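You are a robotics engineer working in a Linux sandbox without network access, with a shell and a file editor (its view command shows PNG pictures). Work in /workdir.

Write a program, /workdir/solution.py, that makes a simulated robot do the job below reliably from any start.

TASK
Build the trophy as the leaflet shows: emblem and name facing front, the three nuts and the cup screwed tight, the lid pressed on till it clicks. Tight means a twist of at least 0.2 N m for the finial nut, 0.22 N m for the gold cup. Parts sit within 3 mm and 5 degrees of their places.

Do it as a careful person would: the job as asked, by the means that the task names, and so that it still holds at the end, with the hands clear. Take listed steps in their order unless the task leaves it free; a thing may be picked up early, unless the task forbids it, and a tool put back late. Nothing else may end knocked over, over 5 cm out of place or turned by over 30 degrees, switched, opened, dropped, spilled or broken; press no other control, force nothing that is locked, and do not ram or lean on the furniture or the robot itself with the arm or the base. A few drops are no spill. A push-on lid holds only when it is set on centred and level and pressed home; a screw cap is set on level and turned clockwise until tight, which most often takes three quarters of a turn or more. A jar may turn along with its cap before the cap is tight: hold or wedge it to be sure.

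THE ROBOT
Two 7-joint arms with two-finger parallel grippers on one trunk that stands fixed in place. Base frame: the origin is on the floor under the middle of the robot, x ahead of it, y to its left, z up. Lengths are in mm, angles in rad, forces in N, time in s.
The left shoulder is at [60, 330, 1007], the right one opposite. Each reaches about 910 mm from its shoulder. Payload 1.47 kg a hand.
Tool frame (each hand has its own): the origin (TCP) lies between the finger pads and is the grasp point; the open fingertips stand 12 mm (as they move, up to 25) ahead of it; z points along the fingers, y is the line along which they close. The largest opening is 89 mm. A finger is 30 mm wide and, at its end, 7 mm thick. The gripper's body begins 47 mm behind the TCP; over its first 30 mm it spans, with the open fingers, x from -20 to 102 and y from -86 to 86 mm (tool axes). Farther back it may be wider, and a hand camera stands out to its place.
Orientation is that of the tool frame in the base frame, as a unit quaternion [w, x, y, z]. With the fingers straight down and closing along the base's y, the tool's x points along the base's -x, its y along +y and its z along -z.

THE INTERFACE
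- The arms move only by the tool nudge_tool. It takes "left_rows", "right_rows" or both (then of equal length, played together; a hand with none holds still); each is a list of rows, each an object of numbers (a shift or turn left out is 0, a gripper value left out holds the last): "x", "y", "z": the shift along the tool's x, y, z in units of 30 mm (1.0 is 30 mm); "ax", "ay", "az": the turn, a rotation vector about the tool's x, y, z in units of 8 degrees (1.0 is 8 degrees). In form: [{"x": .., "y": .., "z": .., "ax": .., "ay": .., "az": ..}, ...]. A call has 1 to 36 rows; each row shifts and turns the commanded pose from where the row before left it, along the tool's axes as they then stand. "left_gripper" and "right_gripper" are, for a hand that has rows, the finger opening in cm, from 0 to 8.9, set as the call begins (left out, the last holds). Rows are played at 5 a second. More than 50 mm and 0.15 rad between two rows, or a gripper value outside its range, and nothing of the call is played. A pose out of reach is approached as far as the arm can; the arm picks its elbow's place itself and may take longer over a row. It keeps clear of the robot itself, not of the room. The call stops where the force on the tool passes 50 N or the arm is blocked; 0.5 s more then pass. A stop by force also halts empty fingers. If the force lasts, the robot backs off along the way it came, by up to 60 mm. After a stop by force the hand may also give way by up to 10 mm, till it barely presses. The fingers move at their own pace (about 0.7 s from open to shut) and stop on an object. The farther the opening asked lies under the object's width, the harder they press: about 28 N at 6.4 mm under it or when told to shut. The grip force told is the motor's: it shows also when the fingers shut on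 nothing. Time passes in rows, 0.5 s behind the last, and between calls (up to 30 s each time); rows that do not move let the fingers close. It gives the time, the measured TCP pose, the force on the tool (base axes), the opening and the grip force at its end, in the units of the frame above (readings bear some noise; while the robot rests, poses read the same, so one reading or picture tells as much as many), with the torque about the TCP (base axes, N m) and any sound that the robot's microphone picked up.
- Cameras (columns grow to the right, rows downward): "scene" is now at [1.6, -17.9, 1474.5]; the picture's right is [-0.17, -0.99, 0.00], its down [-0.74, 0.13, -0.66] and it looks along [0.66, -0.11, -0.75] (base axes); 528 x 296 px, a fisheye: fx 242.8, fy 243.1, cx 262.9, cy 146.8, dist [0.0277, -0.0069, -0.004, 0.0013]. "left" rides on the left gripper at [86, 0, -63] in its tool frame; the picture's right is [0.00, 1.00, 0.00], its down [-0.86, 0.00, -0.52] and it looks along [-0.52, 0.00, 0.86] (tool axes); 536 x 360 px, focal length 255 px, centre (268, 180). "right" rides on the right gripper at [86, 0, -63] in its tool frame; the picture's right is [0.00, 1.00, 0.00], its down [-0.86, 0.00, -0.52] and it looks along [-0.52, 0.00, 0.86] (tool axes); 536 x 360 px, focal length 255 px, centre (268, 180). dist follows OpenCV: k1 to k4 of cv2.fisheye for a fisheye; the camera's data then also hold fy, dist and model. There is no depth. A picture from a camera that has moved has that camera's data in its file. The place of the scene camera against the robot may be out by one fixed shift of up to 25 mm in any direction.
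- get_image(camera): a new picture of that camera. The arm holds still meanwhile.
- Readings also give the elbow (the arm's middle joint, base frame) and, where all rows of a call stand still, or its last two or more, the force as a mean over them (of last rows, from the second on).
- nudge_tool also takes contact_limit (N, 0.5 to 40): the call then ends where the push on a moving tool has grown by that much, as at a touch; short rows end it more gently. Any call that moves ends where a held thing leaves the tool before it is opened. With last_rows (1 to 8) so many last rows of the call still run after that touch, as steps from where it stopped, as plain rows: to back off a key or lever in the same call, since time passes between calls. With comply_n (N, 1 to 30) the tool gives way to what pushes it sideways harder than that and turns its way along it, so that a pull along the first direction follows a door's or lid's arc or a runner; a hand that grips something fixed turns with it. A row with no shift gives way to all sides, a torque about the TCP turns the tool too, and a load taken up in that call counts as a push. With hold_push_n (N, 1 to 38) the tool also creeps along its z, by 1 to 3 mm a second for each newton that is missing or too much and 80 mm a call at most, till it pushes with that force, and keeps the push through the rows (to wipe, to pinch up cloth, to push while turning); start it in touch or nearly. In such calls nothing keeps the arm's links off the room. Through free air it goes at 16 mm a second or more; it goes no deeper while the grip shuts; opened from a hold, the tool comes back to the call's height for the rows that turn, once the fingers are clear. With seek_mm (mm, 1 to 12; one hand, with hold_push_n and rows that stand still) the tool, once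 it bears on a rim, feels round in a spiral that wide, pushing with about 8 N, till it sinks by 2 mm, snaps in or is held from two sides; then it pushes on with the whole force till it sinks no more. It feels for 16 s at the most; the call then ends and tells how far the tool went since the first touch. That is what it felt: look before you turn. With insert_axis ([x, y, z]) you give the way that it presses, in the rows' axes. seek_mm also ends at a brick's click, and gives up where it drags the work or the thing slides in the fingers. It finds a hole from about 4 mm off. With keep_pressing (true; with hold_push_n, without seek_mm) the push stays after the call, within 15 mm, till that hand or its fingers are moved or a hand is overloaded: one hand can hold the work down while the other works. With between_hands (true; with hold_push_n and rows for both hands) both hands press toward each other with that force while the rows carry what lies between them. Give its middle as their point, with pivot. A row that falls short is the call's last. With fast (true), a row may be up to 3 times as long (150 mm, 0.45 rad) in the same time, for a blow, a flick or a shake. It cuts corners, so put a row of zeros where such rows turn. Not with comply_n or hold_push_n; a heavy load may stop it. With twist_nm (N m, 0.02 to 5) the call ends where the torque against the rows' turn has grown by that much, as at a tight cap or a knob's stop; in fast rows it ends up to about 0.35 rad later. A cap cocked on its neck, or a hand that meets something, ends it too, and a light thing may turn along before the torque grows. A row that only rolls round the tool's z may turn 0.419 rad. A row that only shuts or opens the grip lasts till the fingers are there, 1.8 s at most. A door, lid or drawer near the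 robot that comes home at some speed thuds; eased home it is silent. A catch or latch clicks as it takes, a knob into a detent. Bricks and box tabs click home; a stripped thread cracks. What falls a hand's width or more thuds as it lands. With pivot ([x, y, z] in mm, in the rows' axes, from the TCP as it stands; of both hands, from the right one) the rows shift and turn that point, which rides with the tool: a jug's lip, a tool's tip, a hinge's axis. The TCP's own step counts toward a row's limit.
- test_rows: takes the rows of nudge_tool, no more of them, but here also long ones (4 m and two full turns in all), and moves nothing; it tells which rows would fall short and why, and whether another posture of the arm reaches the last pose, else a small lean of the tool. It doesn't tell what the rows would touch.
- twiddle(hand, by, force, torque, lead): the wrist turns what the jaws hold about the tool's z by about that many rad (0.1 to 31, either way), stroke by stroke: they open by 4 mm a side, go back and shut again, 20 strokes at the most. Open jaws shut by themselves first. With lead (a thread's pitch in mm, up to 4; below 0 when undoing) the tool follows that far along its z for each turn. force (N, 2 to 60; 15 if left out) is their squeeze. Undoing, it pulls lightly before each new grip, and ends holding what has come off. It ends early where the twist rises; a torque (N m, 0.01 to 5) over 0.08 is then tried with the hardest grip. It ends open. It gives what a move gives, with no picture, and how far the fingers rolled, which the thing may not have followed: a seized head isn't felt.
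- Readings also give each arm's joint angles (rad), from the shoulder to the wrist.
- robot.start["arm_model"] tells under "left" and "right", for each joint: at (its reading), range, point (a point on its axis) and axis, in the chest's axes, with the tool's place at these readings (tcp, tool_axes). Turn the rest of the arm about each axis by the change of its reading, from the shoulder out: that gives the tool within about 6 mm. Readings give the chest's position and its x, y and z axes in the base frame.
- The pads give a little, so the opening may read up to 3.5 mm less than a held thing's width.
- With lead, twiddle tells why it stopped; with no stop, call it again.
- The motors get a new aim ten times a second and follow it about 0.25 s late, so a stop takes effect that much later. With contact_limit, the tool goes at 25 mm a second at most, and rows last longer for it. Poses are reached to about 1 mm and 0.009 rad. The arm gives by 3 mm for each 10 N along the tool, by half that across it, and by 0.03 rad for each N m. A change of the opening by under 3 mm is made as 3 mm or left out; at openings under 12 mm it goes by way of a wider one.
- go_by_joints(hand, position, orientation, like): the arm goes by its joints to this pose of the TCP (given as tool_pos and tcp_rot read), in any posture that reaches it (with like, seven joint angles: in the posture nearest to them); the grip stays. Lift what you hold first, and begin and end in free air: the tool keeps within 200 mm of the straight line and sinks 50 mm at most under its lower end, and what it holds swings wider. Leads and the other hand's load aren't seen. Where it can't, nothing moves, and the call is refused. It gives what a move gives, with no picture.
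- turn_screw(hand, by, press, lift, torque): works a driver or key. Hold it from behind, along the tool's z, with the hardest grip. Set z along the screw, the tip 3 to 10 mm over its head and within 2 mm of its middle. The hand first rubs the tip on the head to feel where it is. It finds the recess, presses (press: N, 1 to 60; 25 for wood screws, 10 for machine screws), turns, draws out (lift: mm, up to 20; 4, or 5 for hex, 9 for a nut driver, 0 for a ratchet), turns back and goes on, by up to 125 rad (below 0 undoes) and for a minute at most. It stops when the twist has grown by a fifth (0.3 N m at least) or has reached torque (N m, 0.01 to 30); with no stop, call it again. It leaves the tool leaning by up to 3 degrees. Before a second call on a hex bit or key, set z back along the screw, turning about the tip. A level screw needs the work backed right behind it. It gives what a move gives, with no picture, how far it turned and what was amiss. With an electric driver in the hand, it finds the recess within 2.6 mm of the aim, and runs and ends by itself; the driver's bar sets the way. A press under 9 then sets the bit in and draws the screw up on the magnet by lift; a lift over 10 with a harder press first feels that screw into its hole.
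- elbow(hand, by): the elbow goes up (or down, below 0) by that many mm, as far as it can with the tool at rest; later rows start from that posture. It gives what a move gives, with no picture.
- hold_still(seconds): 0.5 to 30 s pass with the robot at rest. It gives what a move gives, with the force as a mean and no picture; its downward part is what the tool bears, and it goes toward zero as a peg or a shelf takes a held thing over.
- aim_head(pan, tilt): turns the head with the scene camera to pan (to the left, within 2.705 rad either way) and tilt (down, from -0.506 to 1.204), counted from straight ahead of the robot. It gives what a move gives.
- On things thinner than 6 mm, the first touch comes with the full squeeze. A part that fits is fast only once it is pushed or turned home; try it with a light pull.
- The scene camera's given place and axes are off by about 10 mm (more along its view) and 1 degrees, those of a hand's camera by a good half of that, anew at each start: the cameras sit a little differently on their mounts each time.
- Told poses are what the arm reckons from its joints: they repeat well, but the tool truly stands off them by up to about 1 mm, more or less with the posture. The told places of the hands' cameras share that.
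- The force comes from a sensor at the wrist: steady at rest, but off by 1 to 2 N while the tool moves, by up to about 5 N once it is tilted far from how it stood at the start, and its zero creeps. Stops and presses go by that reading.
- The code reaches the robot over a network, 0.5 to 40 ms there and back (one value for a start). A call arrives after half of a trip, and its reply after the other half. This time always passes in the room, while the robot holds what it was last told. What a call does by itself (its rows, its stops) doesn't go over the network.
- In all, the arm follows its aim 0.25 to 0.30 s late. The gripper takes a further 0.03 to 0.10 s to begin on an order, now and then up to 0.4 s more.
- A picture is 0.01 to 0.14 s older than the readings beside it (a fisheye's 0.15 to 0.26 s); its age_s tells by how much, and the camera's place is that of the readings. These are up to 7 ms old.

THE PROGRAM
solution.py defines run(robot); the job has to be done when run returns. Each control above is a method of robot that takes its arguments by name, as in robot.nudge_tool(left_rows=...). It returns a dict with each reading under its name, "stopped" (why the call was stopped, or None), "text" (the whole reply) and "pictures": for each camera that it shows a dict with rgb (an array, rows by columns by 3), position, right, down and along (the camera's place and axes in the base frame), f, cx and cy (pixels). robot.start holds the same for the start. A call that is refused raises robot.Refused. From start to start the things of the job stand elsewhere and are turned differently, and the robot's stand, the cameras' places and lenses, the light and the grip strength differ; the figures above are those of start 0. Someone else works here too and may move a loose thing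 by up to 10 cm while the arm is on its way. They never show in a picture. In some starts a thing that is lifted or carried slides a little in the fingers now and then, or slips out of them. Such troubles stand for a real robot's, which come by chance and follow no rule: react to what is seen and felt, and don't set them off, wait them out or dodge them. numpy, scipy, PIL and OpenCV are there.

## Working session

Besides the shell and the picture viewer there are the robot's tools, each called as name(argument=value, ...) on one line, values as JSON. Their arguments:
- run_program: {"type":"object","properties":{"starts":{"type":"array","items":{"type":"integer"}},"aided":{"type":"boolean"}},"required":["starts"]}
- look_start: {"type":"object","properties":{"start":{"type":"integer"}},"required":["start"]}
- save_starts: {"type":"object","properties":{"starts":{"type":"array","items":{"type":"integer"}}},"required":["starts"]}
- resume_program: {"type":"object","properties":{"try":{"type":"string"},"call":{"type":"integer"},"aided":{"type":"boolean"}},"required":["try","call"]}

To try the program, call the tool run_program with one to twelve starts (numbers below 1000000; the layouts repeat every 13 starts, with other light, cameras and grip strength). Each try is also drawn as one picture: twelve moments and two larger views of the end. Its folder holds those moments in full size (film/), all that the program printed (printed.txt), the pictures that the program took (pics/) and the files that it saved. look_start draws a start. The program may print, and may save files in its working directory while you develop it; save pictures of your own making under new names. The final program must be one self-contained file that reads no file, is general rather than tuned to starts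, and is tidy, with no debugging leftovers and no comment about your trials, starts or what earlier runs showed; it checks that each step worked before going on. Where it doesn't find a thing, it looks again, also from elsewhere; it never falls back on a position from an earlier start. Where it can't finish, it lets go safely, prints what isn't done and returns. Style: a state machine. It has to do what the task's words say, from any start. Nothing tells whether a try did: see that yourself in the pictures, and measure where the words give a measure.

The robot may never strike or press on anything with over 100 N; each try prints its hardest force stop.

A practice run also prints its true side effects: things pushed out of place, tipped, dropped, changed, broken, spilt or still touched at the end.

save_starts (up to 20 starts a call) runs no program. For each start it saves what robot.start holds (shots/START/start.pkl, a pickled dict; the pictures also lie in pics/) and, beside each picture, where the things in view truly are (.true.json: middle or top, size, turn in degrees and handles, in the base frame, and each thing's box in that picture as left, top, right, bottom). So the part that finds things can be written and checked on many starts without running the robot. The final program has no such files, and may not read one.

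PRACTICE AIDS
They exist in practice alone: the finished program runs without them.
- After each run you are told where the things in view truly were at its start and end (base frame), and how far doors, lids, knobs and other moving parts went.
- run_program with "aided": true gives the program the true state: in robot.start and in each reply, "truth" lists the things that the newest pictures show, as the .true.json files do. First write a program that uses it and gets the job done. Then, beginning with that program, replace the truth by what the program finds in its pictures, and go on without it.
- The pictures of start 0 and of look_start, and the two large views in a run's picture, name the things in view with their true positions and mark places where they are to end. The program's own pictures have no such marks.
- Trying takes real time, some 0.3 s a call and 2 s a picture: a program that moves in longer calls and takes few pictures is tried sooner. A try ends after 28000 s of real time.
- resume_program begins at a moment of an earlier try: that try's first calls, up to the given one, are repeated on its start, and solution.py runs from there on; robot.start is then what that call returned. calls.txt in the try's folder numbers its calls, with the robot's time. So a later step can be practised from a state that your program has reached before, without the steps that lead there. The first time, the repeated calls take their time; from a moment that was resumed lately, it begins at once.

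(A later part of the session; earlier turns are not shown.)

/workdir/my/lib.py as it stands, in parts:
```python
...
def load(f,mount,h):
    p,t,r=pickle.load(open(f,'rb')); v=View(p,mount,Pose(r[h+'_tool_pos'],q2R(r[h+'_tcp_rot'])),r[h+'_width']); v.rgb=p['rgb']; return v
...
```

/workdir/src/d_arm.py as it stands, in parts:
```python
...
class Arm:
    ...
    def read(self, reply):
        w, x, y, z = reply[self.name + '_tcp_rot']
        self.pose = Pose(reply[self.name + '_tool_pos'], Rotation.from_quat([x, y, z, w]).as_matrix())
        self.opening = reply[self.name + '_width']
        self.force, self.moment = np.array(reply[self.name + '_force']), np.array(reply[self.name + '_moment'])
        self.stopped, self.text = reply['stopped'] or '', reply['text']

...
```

run_program(starts=[14,17,18,20,23,25], aided=true)

```text
start 14: the program ran to its end; ended at 864 s after 553 calls; force stops 0; side effects: none; picture: runs/023_start14/film.png
truly, at the start (base frame, mm): gold ring middle [595.0, 76.0, 746.0], turned -82.0 degrees; gold ring middle [696.0, 102.0, 746.0], turned -84.0 degrees; blue column middle [620.0, 10.0, 775.0], turned -75.0 degrees; gold ring middle [589.0, 183.0, 746.0], turned -119.0 degrees; gold ring middle [746.0, 229.0, 746.0], turned -105.0 degrees; blue column middle [754.0, 152.0, 775.0], turned -66.0 degrees; gold ring middle [659.0, 322.0, 746.0], turned -79.0 degrees; gold ring middle [686.0, 212.0, 746.0], turned -99.0 degrees; green column middle [773.0, 288.0, 775.0], turned -99.0 degrees; emblem medallion middle [746.0, 370.0, 768.0], turned -83.0 degrees; name plate middle [631.0, 416.0, 763.0], turned -71.0 degrees; trophy deck middle [743.0, -234.0, 774.0], turned -100.0 degrees; cup stem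 middle [607.0, -342.0, 753.0], turned -104.0 degrees; green collar middle [587.0, -443.0, 745.0], turned -92.0 degrees; finial nut middle [613.0, -156.0, 753.0], turned -103.0 degrees; finial nut middle [605.0, -222.0, 753.0], turned -85.0 degrees
truly, at the end (base frame, mm): gold ring middle [691.0, -55.0, 775.0], turned -120.0 degrees; gold ring middle [604.0, -105.0, 775.0], turned -122.0 degrees; blue column middle [604.0, -106.0, 816.0], turned -86.0 degrees; gold ring middle [604.0, -5.0, 775.0], turned -96.0 degrees; gold ring middle [604.0, -5.0, 857.0], turned -120.0 degrees; blue column middle [604.0, -5.0, 816.0], turned -51.0 degrees; gold ring middle [604.0, -106.0, 857.0], turned -80.0 degrees; gold ring middle [691.0, -55.0, 857.0], turned -169.0 degrees; green column middle [691.0, -55.0, 816.0], turned -83.0 degrees; emblem medallion middle [633.0, -55.0, 797.0], turned -90.0 degrees; name plate middle [560.0, -56.0, 786.0], turned -90.0 degrees; trophy deck middle [633.0, -55.0, 897.0], turned -89.0 degrees; cup stem middle [607.0, -342.0, 753.0], turned -104.0 degrees; green collar middle [587.0, -443.0, 745.0], turned -92.0 degrees; finial nut middle [605.0, -222.0, 753.0], turned -85.0 degrees; finial nut middle [585.0, -292.0, 753.0], turned -89.0 degrees
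Fitted: name plate
Setback: the medallion has slid in the fingers
Fitted: medallion
Fitted: lower rear ring
Fitted: lower right ring
Fitted: lower left ring
Fitted: rear green column
Fitted: right blue column
Fitted: left blue column
Setback: the fingers missed the ring
Setback: the upper rear ring has slid in the fingers
Setback: the upper rear ring has slid in the fingers
Setback: the upper rear ring has slid in the fingers
Setback: the upper rear ring has slid in the fingers
Setback: the upper rear ring has slid in the fingers
Setback: the ring left the fingers
Setback: the upper rear ring has slid in the fingers
Setback: the upper rear ring has slid in the fingers
Setback: the upper rear ring has slid in the fingers
Fitted: upper rear ring
Fitted: upper right ring
Fitted: upper left ring
Fitted: deck
The trophy is built.

start 17: the program ran to its end; ended at 589 s after 365 calls; force stops 0; side effects: none; picture: runs/023_start17/film.png
truly, at the start (base frame, mm): gold ring middle [629.0, 107.0, 746.0], turned -119.0 degrees; gold ring middle [686.0, 92.0, 746.0], turned -92.0 degrees; blue column middle [622.0, 36.0, 775.0], turned -80.0 degrees; gold ring middle [588.0, 180.0, 746.0], turned -81.0 degrees; gold ring middle [710.0, 180.0, 746.0], turned -83.0 degrees; blue column middle [742.0, 107.0, 775.0], turned -104.0 degrees; gold ring middle [582.0, 265.0, 746.0], turned -91.0 degrees; gold ring middle [744.0, 294.0, 746.0], turned -121.0 degrees; green column middle [761.0, 201.0, 775.0], turned -77.0 degrees; emblem medallion middle [746.0, 365.0, 768.0], turned -71.0 degrees; name plate middle [652.0, 353.0, 763.0], turned -89.0 degrees; trophy deck middle [741.0, -231.0, 774.0], turned -98.0 degrees; cup stem middle [610.0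, -336.0, 753.0], turned -75.0 degrees; green collar middle [630.0, -454.0, 745.0], turned -88.0 degrees; finial nut middle [589.0, -143.0, 753.0], turned -79.0 degrees; finial nut middle [608.0, -204.0, 753.0], turned -107.0 degrees
truly, at the end (base frame, mm): gold ring middle [691.0, -53.0, 775.0], turned -143.0 degrees; gold ring middle [604.0, -4.0, 775.0], turned 5.0 degrees; blue column middle [604.0, -4.0, 816.0], turned -65.0 degrees; gold ring middle [605.0, -104.0, 775.0], turned -119.0 degrees; gold ring middle [692.0, -53.0, 857.0], turned -104.0 degrees; blue column middle [605.0, -105.0, 816.0], turned -133.0 degrees; gold ring middle [605.0, -104.0, 857.0], turned -141.0 degrees; gold ring middle [604.0, -4.0, 857.0], turned -150.0 degrees; green column middle [691.0, -54.0, 816.0], turned -75.0 degrees; emblem medallion middle [633.0, -53.0, 797.0], turned -90.0 degrees; name plate middle [560.0, -56.0, 786.0], turned -89.0 degrees; trophy deck middle [633.0, -55.0, 897.0], turned -89.0 degrees; cup stem middle [610.0, -336.0, 753.0], turned -75.0 degrees; finial nut middle [608.0, -204.0, 753.0], turned -107.0 degrees; finial nut middle [609.0, -286.0, 753.0], turned -109.0 degrees; gold cup middle [913.0, -280.0, 773.0], turned -110.0 degrees
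Fitted: name plate
Fitted: medallion
Fitted: lower rear ring
Fitted: lower right ring
Fitted: lower left ring
Fitted: rear green column
Fitted: right blue column
Fitted: left blue column
Setback: the upper rear ring has slid in the fingers
Fitted: upper rear ring
Setback: the upper right ring has slid in the fingers
Fitted: upper right ring
Fitted: upper left ring
Setback: the deck does not go on
Setback: there is no room to set down the deck
Setback: there is no room to set down the deck
Setback: there is no room to set down the deck
Setback: there is no room to set down the deck
Setback: there is no room to set down the deck
Setback: there is no room to set down the deck
Setback: there is no room to set down the deck
Setback: there is no room to set down the deck
Setback: there is no room to set down the deck
Setback: there is no room to set down the deck
Setback: there is no room to set down the deck
Setback: there is no room to set down the deck
Setback: there is no room to set down the deck
Setback: there is no room to set down the deck
Setback: there is no room to set down the deck
Setback: there is no room to set down the deck
Setback: there is no room to set down the deck
Setback: there is no room to set down the deck
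Setback: there is no room to set down the deck
Setback: there is no room to set down the deck
Setback: there is no room to set down the deck
Setback: there is no room to set down the deck
Not done: deck, rear nut, right nut, left nut, stem, collar, cup, lid

start 18: the program ran to its end; ended at 743 s after 458 calls; force stops 0; side effects: none; picture: runs/023_start18/film.png
truly, at the start (base frame, mm): gold ring middle [603.0, 39.0, 746.0], turned -82.0 degrees; gold ring middle [629.0, 107.0, 746.0], turned -109.0 degrees; blue column middle [734.0, 136.0, 775.0], turned -103.0 degrees; gold ring middle [604.0, 183.0, 746.0], turned -89.0 degrees; gold ring middle [672.0, 173.0, 746.0], turned -83.0 degrees; blue column middle [745.0, 195.0, 775.0], turned -102.0 degrees; gold ring middle [616.0, 294.0, 746.0], turned -82.0 degrees; gold ring middle [614.0, 239.0, 746.0], turned -91.0 degrees; green column middle [739.0, 284.0, 775.0], turned -100.0 degrees; name plate middle [609.0, 385.0, 763.0], turned -110.0 degrees; trophy deck middle [782.0, -225.0, 774.0], turned -83.0 degrees; cup stem middle [628.0, -327.0, 753.0], turned -106.0 degrees; green collar middle [607.0, -445.0, 745.0], turned -96.0 degrees; finial nut middle [598.0, -131.0, 753.0], turned -113.0 degrees; finial nut middle [652.0, -179.0, 753.0], turned -93.0 degrees; finial nut middle [643.0, -271.0, 753.0], turned -64.0 degrees
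truly, at the end (base frame, mm): gold ring middle [606.0, -4.0, 857.0], turned -88.0 degrees; gold ring middle [693.0, -55.0, 775.0], turned -127.0 degrees; blue column middle [606.0, -104.0, 816.0], turned -88.0 degrees; gold ring middle [606.0, -3.0, 775.0], turned -42.0 degrees; gold ring middle [606.0, -104.0, 775.0], turned 179.0 degrees; blue column middle [606.0, -4.0, 816.0], turned -88.0 degrees; gold ring middle [605.0, -105.0, 857.0], turned -83.0 degrees; gold ring middle [693.0, -55.0, 857.0], turned -67.0 degrees; green column middle [693.0, -55.0, 816.0], turned -131.0 degrees; emblem medallion middle [635.0, -54.0, 797.0], turned -90.0 degrees; name plate middle [561.0, -54.0, 786.0], turned -90.0 degrees; trophy deck middle [636.0, -54.0, 897.0], turned -90.0 degrees; cup stem middle [628.0, -327.0, 753.0], turned -106.0 degrees; green collar middle [607.0, -445.0, 745.0], turned -96.0 degrees; finial nut middle [596.0, -219.0, 753.0], turned -88.0 degrees; finial nut middle [643.0, -271.0, 753.0], turned -64.0 degrees
Fitted: name plate
Fitted: medallion
Fitted: lower rear ring
Setback: the lower right ring has slid in the fingers
Setback: the lower right ring has slid in the fingers
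Setback: the lower right ring has slid in the fingers
Setback: the ring left the fingers
Setback: the lower right ring has slid in the fingers
Setback: the ring left the fingers
Fitted: lower right ring
Fitted: lower left ring
Fitted: rear green column
Fitted: right blue column
Fitted: left blue column
Setback: the upper rear ring has slid in the fingers
Fitted: upper rear ring
Fitted: upper right ring
Fitted: upper left ring
Fitted: deck
The trophy is built.

start 20: the program ran to its end; ended at 1046 s after 699 calls; force stops 0; side effects: none; picture: runs/023_start20/film.png
truly, at the start (base frame, mm): gold ring middle [616.0, 108.0, 746.0], turned -76.0 degrees; gold ring middle [729.0, 113.0, 746.0], turned -81.0 degrees; blue column middle [781.0, 101.0, 775.0], turned -107.0 degrees; gold ring middle [615.0, 192.0, 746.0], turned -88.0 degrees; gold ring middle [684.0, 172.0, 746.0], turned -100.0 degrees; blue column middle [756.0, 182.0, 775.0], turned -78.0 degrees; gold ring middle [669.0, 325.0, 746.0], turned -91.0 degrees; gold ring middle [589.0, 262.0, 746.0], turned -100.0 degrees; green column middle [750.0, 249.0, 775.0], turned -122.0 degrees; emblem medallion middle [694.0, 384.0, 768.0], turned -72.0 degrees; name plate middle [603.0, 384.0, 763.0], turned -90.0 degrees; trophy deck middle [747.0, -217.0, 774.0], turned -83.0 degrees; cup stem middle [618.0, -358.0, 753.0], turned -65.0 degrees; green collar middle [688.0, -347.0, 745.0], turned -105.0 degrees; finial nut middle [615.0, -74.0, 753.0], turned -100.0 degrees; finial nut middle [591.0, -186.0, 753.0], turned -96.0 degrees
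truly, at the end (base frame, mm): gold ring middle [692.0, -53.0, 775.0], turned -96.0 degrees; gold ring middle [692.0, -54.0, 857.0], turned -173.0 degrees; blue column middle [605.0, -4.0, 816.0], turned -94.0 degrees; gold ring middle [605.0, -104.0, 775.0], turned -163.0 degrees; blue column middle [606.0, -105.0, 816.0], turned -92.0 degrees; gold ring middle [669.0, 325.0, 746.0], turned -91.0 degrees; gold ring middle [589.0, 262.0, 746.0], turned -100.0 degrees; green column middle [692.0, -54.0, 816.0], turned -121.0 degrees; emblem medallion middle [634.0, -55.0, 797.0], turned -89.0 degrees; name plate middle [561.0, -54.0, 786.0], turned -90.0 degrees; trophy deck middle [747.0, -217.0, 774.0], turned -83.0 degrees; cup stem middle [618.0, -358.0, 753.0], turned -65.0 degrees; green collar middle [688.0, -347.0, 745.0], turned -105.0 degrees; finial nut middle [607.0, -220.0, 753.0], turned -89.0 degrees; finial nut middle [626.0, -287.0, 753.0], turned -80.0 degrees; gold cup middle [874.0, -396.0, 773.0], turned -66.0 degrees
Fitted: name plate
Fitted: medallion
Fitted: lower rear ring
Setback: the lower right ring has slid in the fingers
Setback: the lower right ring has slid in the fingers
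Setback: the lower right ring has slid in the fingers
Setback: the lower right ring has slid in the fingers
Setback: the lower right ring has slid in the fingers
Setback: the lower right ring has slid in the fingers
Setback: the lower right ring has slid in the fingers
Setback: the lower right ring has slid in the fingers
Setback: the lower right ring has slid in the fingers
Fitted: lower right ring
Fitted: lower left ring
Fitted: rear green column
Fitted: right blue column
Fitted: left blue column
Setback: the upper rear ring has slid in the fingers
Setback: the upper rear ring has slid in the fingers
Setback: the upper rear ring has slid in the fingers
Setback: the upper rear ring has slid in the fingers
Setback: the upper rear ring has slid in the fingers
Setback: the upper rear ring has slid in the fingers
Setback: the upper rear ring has slid in the fingers
Setback: the upper rear ring has slid in the fingers
Setback: the upper rear ring has slid in the fingers
Setback: the upper rear ring has slid in the fingers
Setback: the upper rear ring has slid in the fingers
Setback: the upper rear ring has slid in the fingers
Setback: the upper rear ring has slid in the fingers
Setback: the upper rear ring has slid in the fingers
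Setback: the upper rear ring has slid in the fingers
Setback: the upper rear ring has slid in the fingers
Not done: upper rear ring, upper right ring, upper left ring, deck, rear nut, right nut, left nut, stem, collar, cup, lid

start 23: the program ran to its end; ended at 157 s after 106 calls; force stops 0; side effects: none; picture: runs/023_start23/film.png
truly, at the start (base frame, mm): gold ring middle [598.0, 15.0, 746.0], turned -85.0 degrees; gold ring middle [596.0, 84.0, 746.0], turned -112.0 degrees; blue column middle [735.0, 125.0, 775.0], turned -120.0 degrees; gold ring middle [660.0, 117.0, 746.0], turned -106.0 degrees; gold ring middle [612.0, 185.0, 746.0], turned -70.0 degrees; blue column middle [796.0, 161.0, 775.0], turned -78.0 degrees; gold ring middle [586.0, 243.0, 746.0], turned -90.0 degrees; gold ring middle [689.0, 285.0, 746.0], turned -126.0 degrees; green column middle [770.0, 281.0, 775.0], turned -66.0 degrees; emblem medallion middle [778.0, 350.0, 768.0], turned -84.0 degrees; name plate middle [608.0, 392.0, 763.0], turned -72.0 degrees; trophy deck middle [755.0, -236.0, 774.0], turned -91.0 degrees; cup stem middle [583.0, -330.0, 753.0], turned -101.0 degrees; green collar middle [642.0, -292.0, 745.0], turned -99.0 degrees; finial nut middle [585.0, -165.0, 753.0], turned -114.0 degrees; finial nut middle [579.0, -219.0, 753.0], turned -100.0 degrees
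truly, at the end (base frame, mm): gold ring middle [696.0, 190.0, 746.0], turned -139.0 degrees; gold ring middle [596.0, 84.0, 746.0], turned -112.0 degrees; blue column middle [735.0, 125.0, 775.0], turned -120.0 degrees; gold ring middle [660.0, 117.0, 746.0], turned -106.0 degrees; gold ring middle [612.0, 185.0, 746.0], turned -70.0 degrees; blue column middle [796.0, 161.0, 775.0], turned -78.0 degrees; gold ring middle [586.0, 243.0, 746.0], turned -90.0 degrees; gold ring middle [689.0, 285.0, 746.0], turned -126.0 degrees; green column middle [770.0, 281.0, 775.0], turned -66.0 degrees; emblem medallion middle [778.0, 350.0, 768.0], turned -84.0 degrees; name plate middle [608.0, 392.0, 763.0], turned -72.0 degrees; trophy deck middle [755.0, -236.0, 774.0], turned -91.0 degrees; cup stem middle [583.0, -330.0, 753.0], turned -101.0 degrees; gold cup middle [818.0, -409.0, 773.0], turned -70.0 degrees; cup lid middle [713.0, -376.0, 758.0], turned -73.0 degrees; plate holder middle [608.0, 392.0, 747.0], turned -72.0 degrees
Setback: the right arm did not get where it was sent: out of reach
Setback: the right arm did not get where it was sent: out of reach
Setback: the right arm did not get where it was sent: out of reach
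Setback: the right arm did not get where it was sent: out of reach
Setback: the right arm did not get where it was sent: out of reach
Setback: the right arm did not get where it was sent: out of reach
Setback: the right arm did not get where it was sent: out of reach
Setback: the right arm did not get where it was sent: out of reach
Setback: the right arm did not get where it was sent: out of reach
Setback: the right arm did not get where it was sent: out of reach
Setback: the right arm did not get where it was sent: out of reach
Setback: the right arm did not get where it was sent: out of reach
Setback: the right arm did not get where it was sent: out of reach
Setback: the right arm did not get where it was sent: out of reach
Setback: the right arm did not get where it was sent: out of reach
Setback: the right arm did not get where it was sent: out of reach
Setback: the right arm did not get where it was sent: out of reach
Setback: the right arm did not get where it was sent: out of reach
Setback: the right arm did not get where it was sent: out of reach
Setback: the right arm did not get where it was sent: out of reach
Setback: the right arm did not get where it was sent: out of reach
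Setback: the right arm did not get where it was sent: out of reach
Setback: the right arm did not get where it was sent: out of reach
Setback: the right arm did not get where it was sent: out of reach
Setback: the right arm did not get where it was sent: out of reach
Not done: name plate, medallion, lower rear ring, lower right ring, lower left ring, rear green column, right blue column, left blue column, upper rear ring, upper right ring, upper left ring, deck, rear nut, right nut, left nut, stem, collar, cup, lid
The hand stays where it is: the right arm did not get where it was sent: out of reach

start 25: the program ran to its end; ended at 1063 s after 667 calls; force stops 0; side effects: none; picture: runs/023_start25/film.png
truly, at the start (base frame, mm): gold ring middle [627.0, 113.0, 746.0], turned -122.0 degrees; gold ring middle [690.0, 105.0, 746.0], turned -75.0 degrees; blue column middle [757.0, 116.0, 775.0], turned -81.0 degrees; gold ring middle [629.0, 175.0, 746.0], turned -85.0 degrees; gold ring middle [691.0, 191.0, 746.0], turned -91.0 degrees; blue column middle [742.0, 194.0, 775.0], turned -79.0 degrees; gold ring middle [621.0, 281.0, 746.0], turned -90.0 degrees; gold ring middle [688.0, 250.0, 746.0], turned -96.0 degrees; green column middle [759.0, 286.0, 775.0], turned -91.0 degrees; emblem medallion middle [754.0, 369.0, 768.0], turned -79.0 degrees; name plate middle [616.0, 377.0, 763.0], turned -69.0 degrees; trophy deck middle [789.0, -233.0, 774.0], turned -86.0 degrees; cup stem middle [614.0, -360.0, 753.0], turned -87.0 degrees; green collar middle [619.0, -445.0, 745.0], turned -101.0 degrees; finial nut middle [642.0, -158.0, 753.0], turned -88.0 degrees; finial nut middle [639.0, -230.0, 753.0], turned -61.0 degrees
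truly, at the end (base frame, mm): gold ring middle [605.0, -105.0, 775.0], turned -101.0 degrees; gold ring middle [692.0, -54.0, 775.0], turned -94.0 degrees; blue column middle [605.0, -4.0, 816.0], turned -66.0 degrees; gold ring middle [605.0, -4.0, 775.0], turned -105.0 degrees; gold ring middle [692.0, -54.0, 857.0], turned -66.0 degrees; blue column middle [605.0, -105.0, 816.0], turned -79.0 degrees; gold ring middle [605.0, -4.0, 857.0], turned -61.0 degrees; gold ring middle [605.0, -105.0, 857.0], turned -154.0 degrees; green column middle [692.0, -55.0, 816.0], turned -75.0 degrees; emblem medallion middle [634.0, -54.0, 797.0], turned -90.0 degrees; name plate middle [561.0, -55.0, 786.0], turned -89.0 degrees; trophy deck middle [635.0, -55.0, 897.0], turned -90.0 degrees; cup stem middle [614.0, -360.0, 753.0], turned -87.0 degrees; green collar middle [619.0, -445.0, 745.0], turned -101.0 degrees; finial nut middle [639.0, -230.0, 753.0], turned -61.0 degrees; finial nut middle [623.0, -283.0, 753.0], turned -109.0 degrees
Fitted: name plate
Setback: the medallion does not go on
Fitted: medallion
Fitted: lower rear ring
Setback: the lower right ring has slid in the fingers
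Setback: the lower right ring has slid in the fingers
Setback: the lower right ring has slid in the fingers
Setback: the lower right ring has slid in the fingers
Setback: the lower right ring has slid in the fingers
Setback: the lower right ring has slid in the fingers
Setback: the lower right ring has slid in the fingers
Setback: the lower right ring has slid in the fingers
Setback: the lower right ring has slid in the fingers
Setback: the lower right ring has slid in the fingers
Setback: the lower right ring has slid in the fingers
Setback: the lower right ring has slid in the fingers
Setback: the lower right ring has slid in the fingers
Setback: the lower right ring has slid in the fingers
Setback: the lower right ring has slid in the fingers
Fitted: lower right ring
Fitted: lower left ring
Fitted: rear green column
Fitted: right blue column
Fitted: left blue column
Setback: the upper rear ring has slid in the fingers
Fitted: upper rear ring
Setback: the upper right ring has slid in the fingers
Setback: the upper right ring has slid in the fingers
Setback: the upper right ring has slid in the fingers
Fitted: upper right ring
Fitted: upper left ring
Fitted: deck
The trophy is built.
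```

```bash
cd /workdir && tail -qn1 runs/023_start*/log.txt; for s in 14 17 18 20 25; do echo "## $s"; grep -h "check_hold" runs/023_start$s/log.txt | cut -c15-150 | awk 'NR<=400' | python3 -c "
import sys,re
L=sys.stdin.read().splitlines()
for l in L[:22]: print(l)
print(len(L))"; done | head -75
```

```text
END real 1487 cpu 49
END real 1275 cpu 35
END real 1296 cpu 49
END real 1820 cpu 53
END real 237 cpu 23
END real 1979 cpu 50
## 14
 blue column 0.90/93 at [604.2 260.  828.7] yaw 0.3 lean 0.1 moved [-1.6 -0.  -0.7] [([605.0, 260.0, 830.0], -45.0, 0)]
 nut 1.00/54 at [ 655.7 -469.4  807.2] yaw -19.7 lean 2.4 moved [-1.4  0.5 -0.7] [([656.0, -470.0, 808.0], -138.0, 0)]
 name plate 0.53/51 at [558.2 -57.6 801.7] yaw 0.6 lean 1.0 moved [ 0.  -1.2 -1.7] [([558.0, -58.0, 803.0], -89.0, 0)]
 medallion 0.65/68 at [633.4 -57.2 812.8] yaw 0.4 lean 1.4 moved [ 0.  -2.7 -1.6] [([634.0, -54.0, 810.0], -90.0, 1)]
 medallion 0.95/65 at [635.7 132.5 821.7] yaw 29.6 lean 0.2 moved [-1.1  1.9 -1.6] [([635.0, 134.0, 820.0], -60.0, 2)]
 medallion 0.65/62 at [633.6 -57.8 818.3] yaw 0.6 lean 2.5 moved [ 0.  -1.7  2.7] [([634.0, -55.0, 816.0], -89.0, 1)]
 ring 0.81/70 at [691.  -54.4 895.9] yaw 30.4 lean 2.1 moved [-0.9 -0.5 -0.1] [([691.0, -54.0, 897.0], -112.0, 0)]
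 ring 0.90/78 at [ 604.4 -106.6  897.1] yaw -44.8 lean 3.3 moved [ 0.3 -0.3 -0.3] [([604.0, -106.0, 897.0], -114.0, 0)]
 ring 1.00/74 at [603.5  -5.  894.7] yaw -29.5 lean 1.6 moved [-0.7  0.4 -1.5] [([605.0, -6.0, 896.0], -103.0, 0)]
 green column 0.77/94 at [691.5 -54.5 925.4] yaw -29.6 lean 1.9 moved [ 0.8 -0.5 -1.6] [([691.0, -55.0, 927.0], -83.0, 0)]
 blue column 0.70/92 at [ 604.7 -105.6  924.4] yaw -44.5 lean 1.4 moved [ 0.7 -0.7 -1.5] [([605.0, -105.0, 926.0], -89.0, 0)]
 blue column 0.97/93 at [604.1  -5.8 922.9] yaw -29.7 lean 1.3 moved [ 0.3 -0.2 -2.1] [([605.0, -6.0, 925.0], -51.0, 0)]
 ring 0.97/78 at [688.1 -53.4 890.6] yaw -29.8 lean 8.1 moved [-2.8  1.6 -5.7] [([692.0, -56.0, 896.0], -67.0, 0)]
 ring 1.00/78 at [690.6 108.  804.2] yaw -20.1 lean 4.3 moved [ 4.3 -1.6  3.6] [([691.0, 108.0, 806.0], -58.0, 8)]
 ring 0.73/84 at [686.4 -53.  888.7] yaw -29.4 lean 1.1 moved [-5.   2.8 -7.2] [([691.0, -56.0, 896.0], -71.0, 0)]
 ring 1.00/82 at [690.9 107.7 805.8] yaw -20.0 lean 1.9 moved [ 4.9 -1.7  5.3] [([692.0, 107.0, 808.0], -61.0, 1)]
 ring 0.77/87 at [688.  -51.6 890.4] yaw -29.4 lean 3.2 moved [-4.4  2.5 -7.2] [([693.0, -54.0, 897.0], -75.0, 0)]
 ring 1.00/84 at [691.1 108.9 806.4] yaw -20.1 lean 0.2 moved [ 4.7 -1.7  5.4] [([692.0, 109.0, 808.0], -66.0, 3)]
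 ring 0.95/88 at [688.4 -51.7 890.3] yaw -29.3 lean 8.0 moved [-3.8  2.2 -5.8] [([693.0, -54.0, 896.0], -79.0, 0)]
 ring 1.00/85 at [691.9 107.8 805.4] yaw -19.9 lean 3.4 moved [ 4.7 -1.7  3.8] [([692.0, 108.0, 807.0], -70.0, 8)]
 ring 0.96/85 at [687.7 -52.5 890.6] yaw -29.4 lean 8.0 moved [-3.7  2.1 -5.7] [([692.0, -55.0, 896.0], -84.0, 0)]
 ring 0.56/91 at [690.9 -53.2 891.2] yaw -29.1 lean 4.7 moved [-3.4  1.9 -5.4] [([694.0, -55.0, 897.0], -153.0, 180)]
32
## 17
 blue column 0.97/90 at [654.2 240.1 829.5] yaw 0.1 lean 0.1 moved [-1.4 -0.  -0.8] [([655.0, 240.0, 830.0], -50.0, 0)]
 nut 0.94/51 at [ 683.6 -360.7  806.8] yaw 0.2 lean 2.7 moved [-2.9 -0.  -1.8] [([685.0, -360.0, 808.0], -94.0, 0)]
 name plate 0.46/52 at [559.1 -53.9 805.9] yaw 0.8 lean 0.9 moved [-0.   2.5  1.4] [([559.0, -56.0, 805.0], -89.0, 0)]
 medallion 0.51/59 at [634.2 -55.1 815.8] yaw 0.8 lean 0.8 moved [ 0.  -0.9  1.6] [([634.0, -54.0, 815.0], -89.0, 1)]
 ring 0.87/75 at [692.4 -54.  897.2] yaw -29.0 lean 1.8 moved [ 0.6 -0.3  0. ] [([692.0, -53.0, 897.0], -134.0, 0)]
 ring 0.88/73 at [ 605.5 -105.6  896.7] yaw -44.3 lean 4.1 moved [ 0.2 -0.2 -0.1] [([605.0, -105.0, 897.0], -111.0, 0)]
 ring 0.99/71 at [604.   -4.7 896.5] yaw -29.5 lean 2.0 moved [-0.6  0.3 -1. ] [([605.0, -5.0, 898.0], 13.0, 0)]
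 green column 0.70/84 at [692.2 -53.5 923.7] yaw -29.1 lean 1.7 moved [ 0.5 -0.2 -1.9] [([692.0, -54.0, 926.0], -76.0, 0)]
 blue column 0.86/93 at [ 605.  -105.2  924.3] yaw -44.3 lean 1.1 moved [ 0.1 -0.1 -1.4] [([605.0, -105.0, 926.0], -133.0, 0)]
 blue column 0.99/83 at [604.3  -4.4 925.3] yaw -29.3 lean 0.8 moved [-0.3  0.2 -1. ] [([604.0, -4.0, 926.0], -65.0, 0)]
 ring 0.89/74 at [688.4 -52.  891.2] yaw -29.1 lean 8.1 moved [-2.8  1.6 -5.4] [([692.0, -54.0, 897.0], -100.0, 2)]
 ring 0.91/70 at [690.8 108.7 804.1] yaw -20.0 lean 7.9 moved [ 3.2 -1.2  2.7] [([691.0, 109.0, 805.0], -92.0, 14)]
 ring 0.55/74 at [693.3 -54.6 897.7] yaw -29.1 lean 2.2 moved [ 1.2 -0.7  1. ] [([692.0, -54.0, 897.0], -106.0, 0)]
 ring 0.92/76 at [ 606.9 -105.3  897.7] yaw -44.0 lean 4.4 moved [ 0.3 -0.2  0.1] [([606.0, -105.0, 898.0], -135.0, 0)]
 ring 1.00/77 at [665.8 110.5 799.7] yaw -20.3 lean 0.1 moved [-0.8  0.3 -0.8] [([666.0, 110.0, 801.0], -112.0, 4)]
 ring 0.95/75 at [ 605.4 -105.7  897.9] yaw -44.4 lean 3.6 moved [ 0.7 -0.6  0.7] [([605.0, -105.0, 898.0], -141.0, 0)]
 ring 0.93/80 at [603.5  -4.4 895.7] yaw -29.4 lean 1.2 moved [-0.3  0.2 -1.6] [([604.0, -5.0, 898.0], -150.0, 0)]
 deck 0.69/181 at [634.4 -52.9 921.4] yaw 0.2 lean 0.2 moved [-0.2 -0.1 -2.9] [([634.0, -53.0, 922.0], -92.0, 0)]
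18
## 18
 ring 0.99/70 at [695.1 469.2 799.1] yaw 40.2 lean 1.3 moved [-1.6 -1.3 -1.9] [([697.0, 471.0, 801.0], -12.0, 0)]
 nut 0.94/50 at [ 595.5 -220.2  807.8] yaw 19.9 lean 2.1 moved [-1.2 -0.4 -0.8] [([596.0, -220.0, 809.0], -88.0, 0)]
 nut 1.00/51 at [ 694.8 -340.5  806.6] yaw 0.1 lean 2.2 moved [-1.4 -0.  -0.8] [([696.0, -340.0, 808.0], -129.0, 0)]
 name plate 0.63/51 at [560.6 -52.3 804.4] yaw -0.9 lean 0.4 moved [0.  2.3 1. ] [([561.0, -54.0, 804.0], -91.0, 0)]
 medallion 0.46/56 at [633.8 -55.9 814.9] yaw -0.5 lean 0.7 moved [-0.  -0.4  1. ] [([634.0, -54.0, 814.0], -90.0, 1)]
 ring 0.89/75 at [694.4 -56.5 896.9] yaw -30.7 lean 1.8 moved [ 0.9 -0.5 -0.1] [([694.0, -56.0, 897.0], -125.0, 0)]
 ring 0.94/68 at [ 607.8 -106.9  898.6] yaw -30.4 lean 4.5 moved [ 1.3 -0.8  0.9] [([607.0, -106.0, 899.0], -98.0, 0)]
 ring 0.99/68 at [654.  120.5 798.5] yaw -20.2 lean 0.4 moved [-1.9  0.7 -2. ] [([655.0, 120.0, 801.0], -88.0, 5)]
 ring 0.96/67 at [ 606.9 -105.7  897.6] yaw -30.6 lean 4.7 moved [ 1.1 -0.6  0.2] [([606.0, -105.0, 897.0], -105.0, 0)]
 ring 0.99/68 at [653.9 120.2 798.4] yaw -19.9 lean 0.3 moved [-2.3  0.8 -2.1] [([656.0, 120.0, 801.0], -94.0, 5)]
 ring 0.94/70 at [ 606.6 -106.4  897.9] yaw -30.5 lean 4.8 moved [ 1.4 -0.8  0.5] [([606.0, -106.0, 898.0], -108.0, 0)]
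 ring 0.99/70 at [654.4 120.5 799.3] yaw -20.1 lean 0.7 moved [-2.2  0.8 -2.4] [([655.0, 120.0, 801.0], -98.0, 5)]
 ring 0.93/73 at [ 606.3 -105.6  896.5] yaw -30.6 lean 4.6 moved [ 0.3 -0.2 -0. ] [([606.0, -105.0, 897.0], -50.0, 0)]
 ring 0.91/68 at [ 606.  -105.3  895. ] yaw -30.3 lean 0.9 moved [-1.2  0.7 -1.7] [([607.0, -105.0, 897.0], -173.0, 180)]
 ring 1.00/70 at [605.9  -4.7 894.2] yaw -30.5 lean 2.8 moved [-1.   0.6 -2. ] [([607.0, -5.0, 896.0], -45.0, 0)]
 green column 0.90/78 at [693.2 -56.3 922.6] yaw -30.4 lean 1.5 moved [ 0.3 -0.2 -2.1] [([693.0, -56.0, 925.0], -131.0, 0)]
 blue column 0.96/81 at [ 605.  -104.5  924.5] yaw -45.2 lean 1.3 moved [ 0.4 -0.4 -0.8] [([605.0, -104.0, 925.0], -89.0, 0)]
 blue column 1.00/84 at [604.9  -4.6 925.5] yaw -30.4 lean 0.7 moved [ 0.  -0.  -0.9] [([605.0, -4.0, 927.0], -88.0, 0)]
 ring 0.99/72 at [687.6 -53.3 889.5] yaw -30.2 lean 9.0 moved [-4.   2.3 -6.5] [([693.0, -56.0, 896.0], -61.0, 0)]
 ring 1.00/72 at [691.1 108.7 802.7] yaw -20.0 lean 5.7 moved [ 3.7 -1.3  2.3] [([693.0, 108.0, 806.0], -51.0, 9)]
 ring 0.57/70 at [693.9 -56.4 896.6] yaw -30.1 lean 2.4 moved [ 1.  -0.6  0.6] [([693.0, -56.0, 896.0], -67.0, 0)]
 ring 0.94/66 at [ 606.7 -106.1  895.1] yaw -45.0 lean 4.1 moved [ 0.2 -0.2 -0.5] [([607.0, -106.0, 896.0], -82.0, 0)]
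25
## 20
 nut 1.00/66 at [ 605.7 -219.7  807. ] yaw 20.1 lean 2.3 moved [-0.8 -0.3 -0.7] [([607.0, -219.0, 808.0], -91.0, 0)]
 nut 0.91/68 at [ 605.4 -430.   806.6] yaw -20.0 lean 0.3 moved [-1.2  0.4 -0.2] [([606.0, -431.0, 807.0], 75.0, 0)]
 name plate 0.22/54 at [561.  -53.4 801.4] yaw -0.0 lean 0.4 moved [ 0.   1.2 -1.7] [([560.0, -54.0, 803.0], -90.0, 0)]
 medallion 0.63/63 at [635.7 -56.  815.3] yaw 0.5 lean 1.8 moved [ 0.  -1.3  1.8] [([635.0, -55.0, 814.0], -89.0, 0)]
 ring 0.89/84 at [694.1 -53.9 897.9] yaw -29.6 lean 2.6 moved [ 0.5 -0.3  0.7] [([693.0, -54.0, 898.0], -91.0, 0)]
 ring 0.89/79 at [ 606.8 -104.7  897. ] yaw -44.8 lean 4.5 moved [ 0.7 -0.7  0.2] [([606.0, -105.0, 897.0], -129.0, 0)]
```

```bash
cd /workdir && grep -n -m1 -B14 -A6 "TROUBLE" runs/023_start23/log.txt | cut -c1-420
```

```text
62-== set_down [0] 
63-49 nu r rows=20 > [610.1, -409.1, 827.3] F [0.0, -0.3, -0.2] Mz 0.01 w 25.6 t 105.0 
64-50 picture right
65-    check_hold nut 1.00/60 at [ 615.7 -399.2  809.5] yaw 60.0 lean 0.9 moved [0.4 0.7 1.6] [([616.0, -398.0, 808.0], -9.0, 0)]
66-51 nu r rows=1 > [610.8, -408.7, 818.1] F [-0.1, -0.5, -0.1] Mz 0.01 w 25.6 t 105.8 
67-52 nu r rows=14 conta=4 > [611.0, -409.2, 772.6] F [0.2, -0.7, 0.6] Mz 0.02 w 25.6 t 109.1 TOUCH14
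68-53 nu r rows=1 gripp=4.37 > [611.0, -409.1, 772.5] F [0.2, -0.6, 0.2] Mz 0.03 w 43.1 t 110.1 
69-54 nu r rows=4 > [610.7, -408.8, 827.0] F [-0.1, -0.4, 0.0] Mz 0.0 w 43.1 t 111.5 
70-55 picture right
71-    shows nut 0.98/66 at [ 616.4 -399.9  753. ] yaw 59.9 lean 0.0 moved [0.2 0.3 0. ] [([616.0, -399.0, 753.0], -10.0, 0)]
72-== choose [0] real 187
73-== fetch [0] right nut [ 635. -180.] az 15 tilt 0 -> [ 656. -460.] 
74-56 nu r rows=2 > [610.6, -408.6, 854.8] F [0.3, -0.7, 0.3] Mz 0.04 w 43.1 t 112.6 
75-57 nu r rows=11 gripp=4.37 > [632.5, -206.5, 849.9] F [0.1, -0.5, -0.2] Mz 0.0 w 43.1 t 115.2 right hand out of reach, approached as far as the arm can: row 9 (row 9: the arm is stretched; short by 26.0 mm and 0.122 rad)
76:!! TROUBLE the right arm did not get where it was sent: out of reach
77-== recover [0] 
78-58 nu r rows=1 gripp=5.31 > [632.5, -206.3, 850.1] F [0.0, -0.2, 0.1] Mz 0.0 w 53.2 t 116.2 
79-== take_stock [0] 
80-59 nu r rows=2 > [629.0, -206.7, 877.9] F [-0.2, 0.1, -0.1] Mz 0.0 w 53.2 t 117.4 
81-!! TROUBLE the right arm did not get where it was sent: out of reach
82-== recover [0] 
```

```bash
cd /workdir && sed -n '52,63p' runs/023_start23/log.txt | cut -c1-200; python3 - <<'EOF'
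import pickle,glob
for f in sorted(glob.glob('/workdir/runs/023_start23/p*_right.pkl')):
    p,t,r=pickle.load(open(f,'rb')); print(f[-15:],r['right_tool_pos'],r['right_joint angles'],r['right_elbow'])
st=pickle.load(open('/workdir/shots/0/start.pkl','rb'))
import pprint; m=st['arm_model']['right']
pprint.pprint(m,width=200)
EOF
```

```text
== choose [0] real 144
== fetch [0] right nut [ 586. -166.] az -45 tilt 40 -> [ 616. -400.] 
42 nu l rows=16 > [439.5, 330.2, 1040.0] F [0.3, -0.3, 0.5] Mz -0.01 w 52.8 t 91.4 
43 nu r rows=12 gripp=4.37 > [578.5, -158.7, 827.0] F [0.1, 0.4, 0.3] Mz -0.02 w 43.5 t 94.4 
44 picture right
    shows nut 1.00/66 at [ 586.2 -166.2  753. ] yaw 0.0 lean 0.0 moved [ 0.2 -0.1  0. ] [([585.0, -165.0, 753.0], -114.0, 0)]
45 nu r rows=1 > [578.1, -159.0, 811.7] F [-0.2, 0.2, 0.4] Mz 0.0 w 43.5 t 95.3 
46 nu r rows=8 conta=5 > [578.3, -158.6, 772.3] F [0.2, -0.1, 0.4] Mz 0.0 w 43.5 t 97.5 
47 nu r rows=1 gripp=1.77 > [578.3, -159.4, 772.4] F [0.3, -0.1, 0.6] Mz -0.02 w 25.6 t 99.2 
48 nu r rows=3 > [578.5, -159.5, 812.1] F [0.1, 0.2, -0.3] Mz -0.02 w 25.6 t 100.4 
== set_down [0] 
49 nu r rows=20 > [610.1, -409.1, 827.3] F [0.0, -0.3, -0.2] Mz 0.01 w 25.6 t 105.0 
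p0017_right.pkl [720.6, -399.5, 1010.2] [-0.054, 0.286, -0.058, 1.766, 0.051, 0.553, -0.058] [193.0, -340.0, 1273.1]
p0019_right.pkl [719.4, -139.9, 1010.6] [0.213, 0.412, 0.086, 1.534, -0.065, 0.757, 0.056] [220.9, -290.9, 1254.0]
p0021_right.pkl [639.1, -229.5, 930.3] [-0.176, 0.414, 0.332, 1.649, 0.087, 1.058, -1.407] [224.1, -341.8, 1255.0]
p0023_right.pkl [639.4, -260.2, 930.0] [0.309, 0.384, -0.138, 1.67, -0.178, 1.058, 1.492] [213.0, -288.9, 1258.9]
p0025_right.pkl [780.6, -279.5, 929.8] [-0.045, 0.559, 0.134, 1.632, -0.274, 0.377, 0.269] [259.0, -332.1, 1228.0]
p0027_right.pkl [689.9, -299.3, 930.1] [-0.099, 0.599, 0.209, 1.33, -0.124, 1.225, 0.112] [267.1, -339.9, 1220.0]
p0044_right.pkl [578.5, -158.7, 827.0] [-0.038, 0.478, 0.627, 2.039, -1.279, 1.004, 2.203] [234.2, -305.8, 1247.1]
p0050_right.pkl [610.1, -409.1, 827.3] [-0.67, 0.963, 0.351, 1.25, -2.642, -0.981, 1.335] [281.9, -482.9, 1134.0]
p0055_right.pkl [610.7, -408.8, 827.0] [-0.642, 0.956, 0.297, 1.253, -2.592, -0.991, 1.304] [284.1, -478.1, 1135.1]
{'at': [-0.92817, -0.25953, 0.1419, 2.18184, 0.0384, 1.21667, 2.33822],
 'axis': [[0.0, 0.0, 1.0], [0.8005, 0.5993, 0.0], [-0.1538, 0.2055, 0.9665], [0.7106, 0.7027, -0.0363], [0.6506, -0.6758, -0.3464], [0.7204, 0.6936, -0.0002], [0.0002, -0.0005, -1.0]],
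 'point': [[60.0, -330.0, 0.0], [60.0, -330.0, 0.0], [14.9, -269.8, 283.2], [51.0, -305.6, 296.5], [294.6, -554.3, 250.5], [294.6, -554.3, 250.5], [347.3, -609.1, 153.6]],
 'range': [[-3.05433, 3.05433], [-2.02458, 2.05949], [-3.05433, 3.05433], [-0.05236, 3.15905], [-3.05433, 3.05433], [-1.65806, 3.10669], [-3.05433, 3.05433]],
 'slides': [False, False, False, False, False, False, False],
 'tcp': [347.3, -609.1, 3.8],
 'tool_axes': [[-1.0, 0.0009, -0.0002], [0.0009, 1.0, -0.0005], [0.0002, -0.0005, -1.0]]}
```

```bash
cd /workdir && grep -n -B32 -A3 "TROUBLE the deck does not" runs/023_start17/log.txt | cut -c1-230; grep -n -B16 -A2 "TROUBLE the medallion does not" runs/023_start25/log.txt | cut -c1-230; grep -n -B8 "TROUBLE the fingers missed" runs/023_start14/log.txt | cut -c1-200
```

```text
484-333 picture right
485-    shows deck 0.98/218 at [ 741.5 -231.7  774. ] yaw -8.5 lean 0.0 moved [ 0.4 -0.2  0. ] [([741.0, -231.0, 774.0], -98.0, 0)]
486-334 nu r rows=1 > [741.1, -231.4, 817.0] F [0.0, -0.6, -0.3] Mz -0.01 w 51.7 t 545.0 
487-335 nu r rows=9 conta=5 > [740.9, -231.2, 773.4] F [0.2, -0.6, 0.0] Mz 0.0 w 51.7 t 547.3 
488-336 nu r rows=1 gripp=2.55 > [741.3, -231.4, 774.7] F [0.0, -0.6, 2.5] Mz -0.06 w 33.4 t 549.0 
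489-337 nu r rows=3 > [739.8, -231.4, 811.9] F [0.2, -0.5, -3.7] Mz 0.0 w 33.4 t 550.2 
490-== offer [11] 
491-338 nu r rows=14 > [634.5, -52.8, 925.0] F [0.2, -0.5, -2.8] Mz 0.01 w 33.1 t 553.9 
492-339 picture right
493-    check_hold deck 0.69/181 at [634.4 -52.9 921.4] yaw 0.2 lean 0.2 moved [-0.2 -0.1 -2.9] [([634.0, -53.0, 922.0], -92.0, 0)]
494-340 nu r rows=1 > [634.5, -54.5, 918.8] F [0.2, -0.9, -1.9] Mz 0.01 w 33.1 t 554.8 
495-341 nu r rows=1 > [633.2, -53.5, 918.2] F [0.4, -0.7, -2.1] Mz 0.04 w 33.1 t 555.6 
496-342 nu r rows=1 > [634.2, -53.6, 918.9] F [0.2, -0.6, -2.2] Mz 0.0 w 33.1 t 556.3 
497-== slide_on [11] 
498-343 nu r rows=6 conta=5 > [634.5, -53.6, 918.7] F [0.5, -0.5, -2.2] Mz 0.04 w 33.1 t 557.8 TOUCH4
499-344 nu r rows=1 hold_=8 seek_=4 > [633.1, -54.4, 900.7] F [1.0, 0.1, -0.8] Mz -0.05 w 33.1 t 563.9 the right tool went since the first touch: [-1.5, -0.7, -18.0] stopped in row 1 (right hand): it sank and bears again, or is he
500-345 nu r rows=1 > [633.1, -54.3, 900.7] F [0.4, -0.6, -1.9] Mz -0.01 w 33.1 t 564.6 
501-346 nu r rows=2 conta=6 > [634.4, -53.9, 900.6] F [0.0, -0.5, -2.1] Mz 0.0 w 33.1 t 565.9 TOUCH2
502-347 nu r rows=1 > [633.2, -53.9, 900.5] F [0.3, -0.5, -2.4] Mz -0.01 w 33.1 t 566.6 
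503-348 nu r rows=2 conta=6 > [634.1, -53.6, 900.5] F [0.1, -0.6, -2.2] Mz -0.01 w 33.1 t 567.8 TOUCH2
504-349 nu r rows=1 > [633.9, -54.5, 900.5] F [0.3, -0.3, -2.5] Mz -0.01 w 33.1 t 568.6 
505-350 nu r rows=2 conta=6 > [634.5, -54.5, 900.4] F [0.4, -0.4, -2.2] Mz -0.01 w 33.1 t 569.8 TOUCH2
506-351 nu r rows=1 > [633.4, -54.2, 900.6] F [0.4, -0.6, -2.6] Mz -0.01 w 33.1 t 570.6 
507-352 nu r rows=2 conta=6 > [634.5, -54.1, 900.4] F [0.3, -0.3, -2.3] Mz 0.01 w 33.1 t 571.9 TOUCH2
508-353 nu r rows=1 > [634.6, -54.1, 900.4] F [0.2, -0.5, -2.5] Mz 0.0 w 33.1 t 572.7 
509-354 nu r rows=2 conta=6 > [634.4, -54.3, 900.4] F [0.2, -0.5, -2.4] Mz 0.0 w 33.1 t 573.9 TOUCH2
510-355 nu r rows=1 > [634.5, -54.3, 900.4] F [0.2, -0.5, -2.8] Mz -0.01 w 33.1 t 574.7 
511-356 nu r rows=2 conta=6 > [634.3, -54.5, 900.4] F [0.2, -0.3, -2.3] Mz 0.0 w 33.1 t 575.9 TOUCH2
512-357 nu r rows=1 > [634.4, -54.5, 900.4] F [0.1, -0.4, -2.7] Mz -0.01 w 33.1 t 576.7 
513-358 nu r rows=2 conta=6 > [634.4, -54.4, 900.4] F [-0.1, -0.4, -2.3] Mz 0.0 w 33.1 t 577.9 TOUCH2
514-359 nu r rows=1 > [634.1, -54.6, 900.4] F [0.5, 1.2, -2.8] Mz -0.02 w 33.1 t 578.7 
515-360 nu r rows=2 conta=6 > [634.3, -54.5, 900.4] F [0.1, 0.1, -2.0] Mz -0.02 w 33.1 t 579.9 TOUCH2
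516:!! TROUBLE the deck does not go on
517-== recover [11] 
518-361 nu r rows=2 > [634.3, -55.1, 924.9] F [0.2, -0.6, -3.1] Mz -0.01 w 33.1 t 580.9 
519-!! TROUBLE there is no room to set down the deck
105-78 nu l rows=15 gripp=2.7 > [751.3, 371.6, 864.3] F [0.1, 0.3, 0.0] Mz 0.01 w 26.4 t 164.1 
106-79 picture left
107-    shows medallion 0.99/90 at [753.8 370.8 768.4] yaw 10.6 lean 0.0 moved [-0.2  0.   0. ] [([754.0, 369.0, 768.0], -79.0, 0)]
108-80 nu l rows=1 > [752.5, 370.9, 851.9] F [0.1, -0.1, 0.1] Mz 0.01 w 26.4 t 164.9 
109-81 nu l rows=8 conta=5 > [752.6, 370.6, 813.9] F [0.0, 0.0, 0.0] Mz 0.02 w 26.4 t 167.9 
110-82 nu l rows=1 gripp=0.1 > [752.5, 370.5, 813.9] F [0.0, -0.1, 0.0] Mz 0.02 w 8.0 t 168.8 
111-83 nu l rows=3 > [752.3, 369.6, 852.3] F [-0.1, 0.0, -0.2] Mz 0.01 w 8.0 t 170.0 
112-== offer [1] 
113-84 nu l rows=20 > [636.5, -53.8, 861.7] F [0.1, 0.0, 0.0] Mz 0.01 w 8.0 t 174.7 
114-85 picture left
115-    check_hold medallion 0.51/59 at [636.6 -53.1 815.5] yaw 0.2 lean 1.7 moved [ 0.  -0.1 -0.7] [([636.0, -55.0, 816.0], -90.0, 2)]
116-86 nu l rows=1 > [635.0, -54.2, 853.9] F [0.2, 0.2, 0.1] Mz 0.01 w 8.0 t 175.5 
117-87 nu l rows=1 > [635.9, -54.1, 853.8] F [-0.1, 0.0, -0.2] Mz 0.01 w 8.0 t 176.3 
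118-== slide_on [1] 
119-88 nu l rows=6 conta=5 > [635.7, -54.4, 849.3] F [0.3, -0.2, 0.4] Mz 0.01 w 8.0 t 178.3 TOUCH6
120-89 nu l rows=1 hold_=8 seek_=4 > [641.2, -46.7, 848.8] F [-1.3, -1.4, 9.7] Mz -0.01 w 8.0 t 195.5 the left tool went since the first touch: [5.1, 7.9, -0.5]
121:!! TROUBLE the medallion does not go on
122-== recover [1] 
123-90 nu l rows=1 > [640.0, -43.8, 851.0] F [0.0, -0.1, -0.5] Mz 0.01 w 8.0 t 196.3 
373-== choose [8] real 721
374-== fetch [8] left ring [685. 213.] az -15 tilt 16 -> upper rear ring 
375-261 nu l rows=12 gripp=5.3 > [683.2, 213.6, 824.2] F [-0.1, 0.0, -0.2] Mz -0.01 w 52.9 t 433.9 
376-262 picture left
377-    shows ring 1.00/88 at [685.7 211.2 745.8] yaw 0.0 lean 0.0 moved [ 0.3 -1.8  0. ] [([686.0, 212.0, 746.0], -99.0, 0)]
378-263 nu l rows=2 > [683.1, 212.6, 809.7] F [0.0, 0.3, -0.2] Mz -0.01 w 52.9 t 434.9 
379-264 nu l rows=9 conta=5 > [684.0, 212.6, 770.0] F [0.2, 0.4, -0.2] Mz -0.01 w 52.9 t 437.2 
380-265 nu l rows=1 gripp=2.7 > [684.1, 212.6, 769.1] F [-0.2, 0.3, -0.3] Mz -0.01 w 26.9 t 438.4 
381:!! TROUBLE the fingers missed the ring
```

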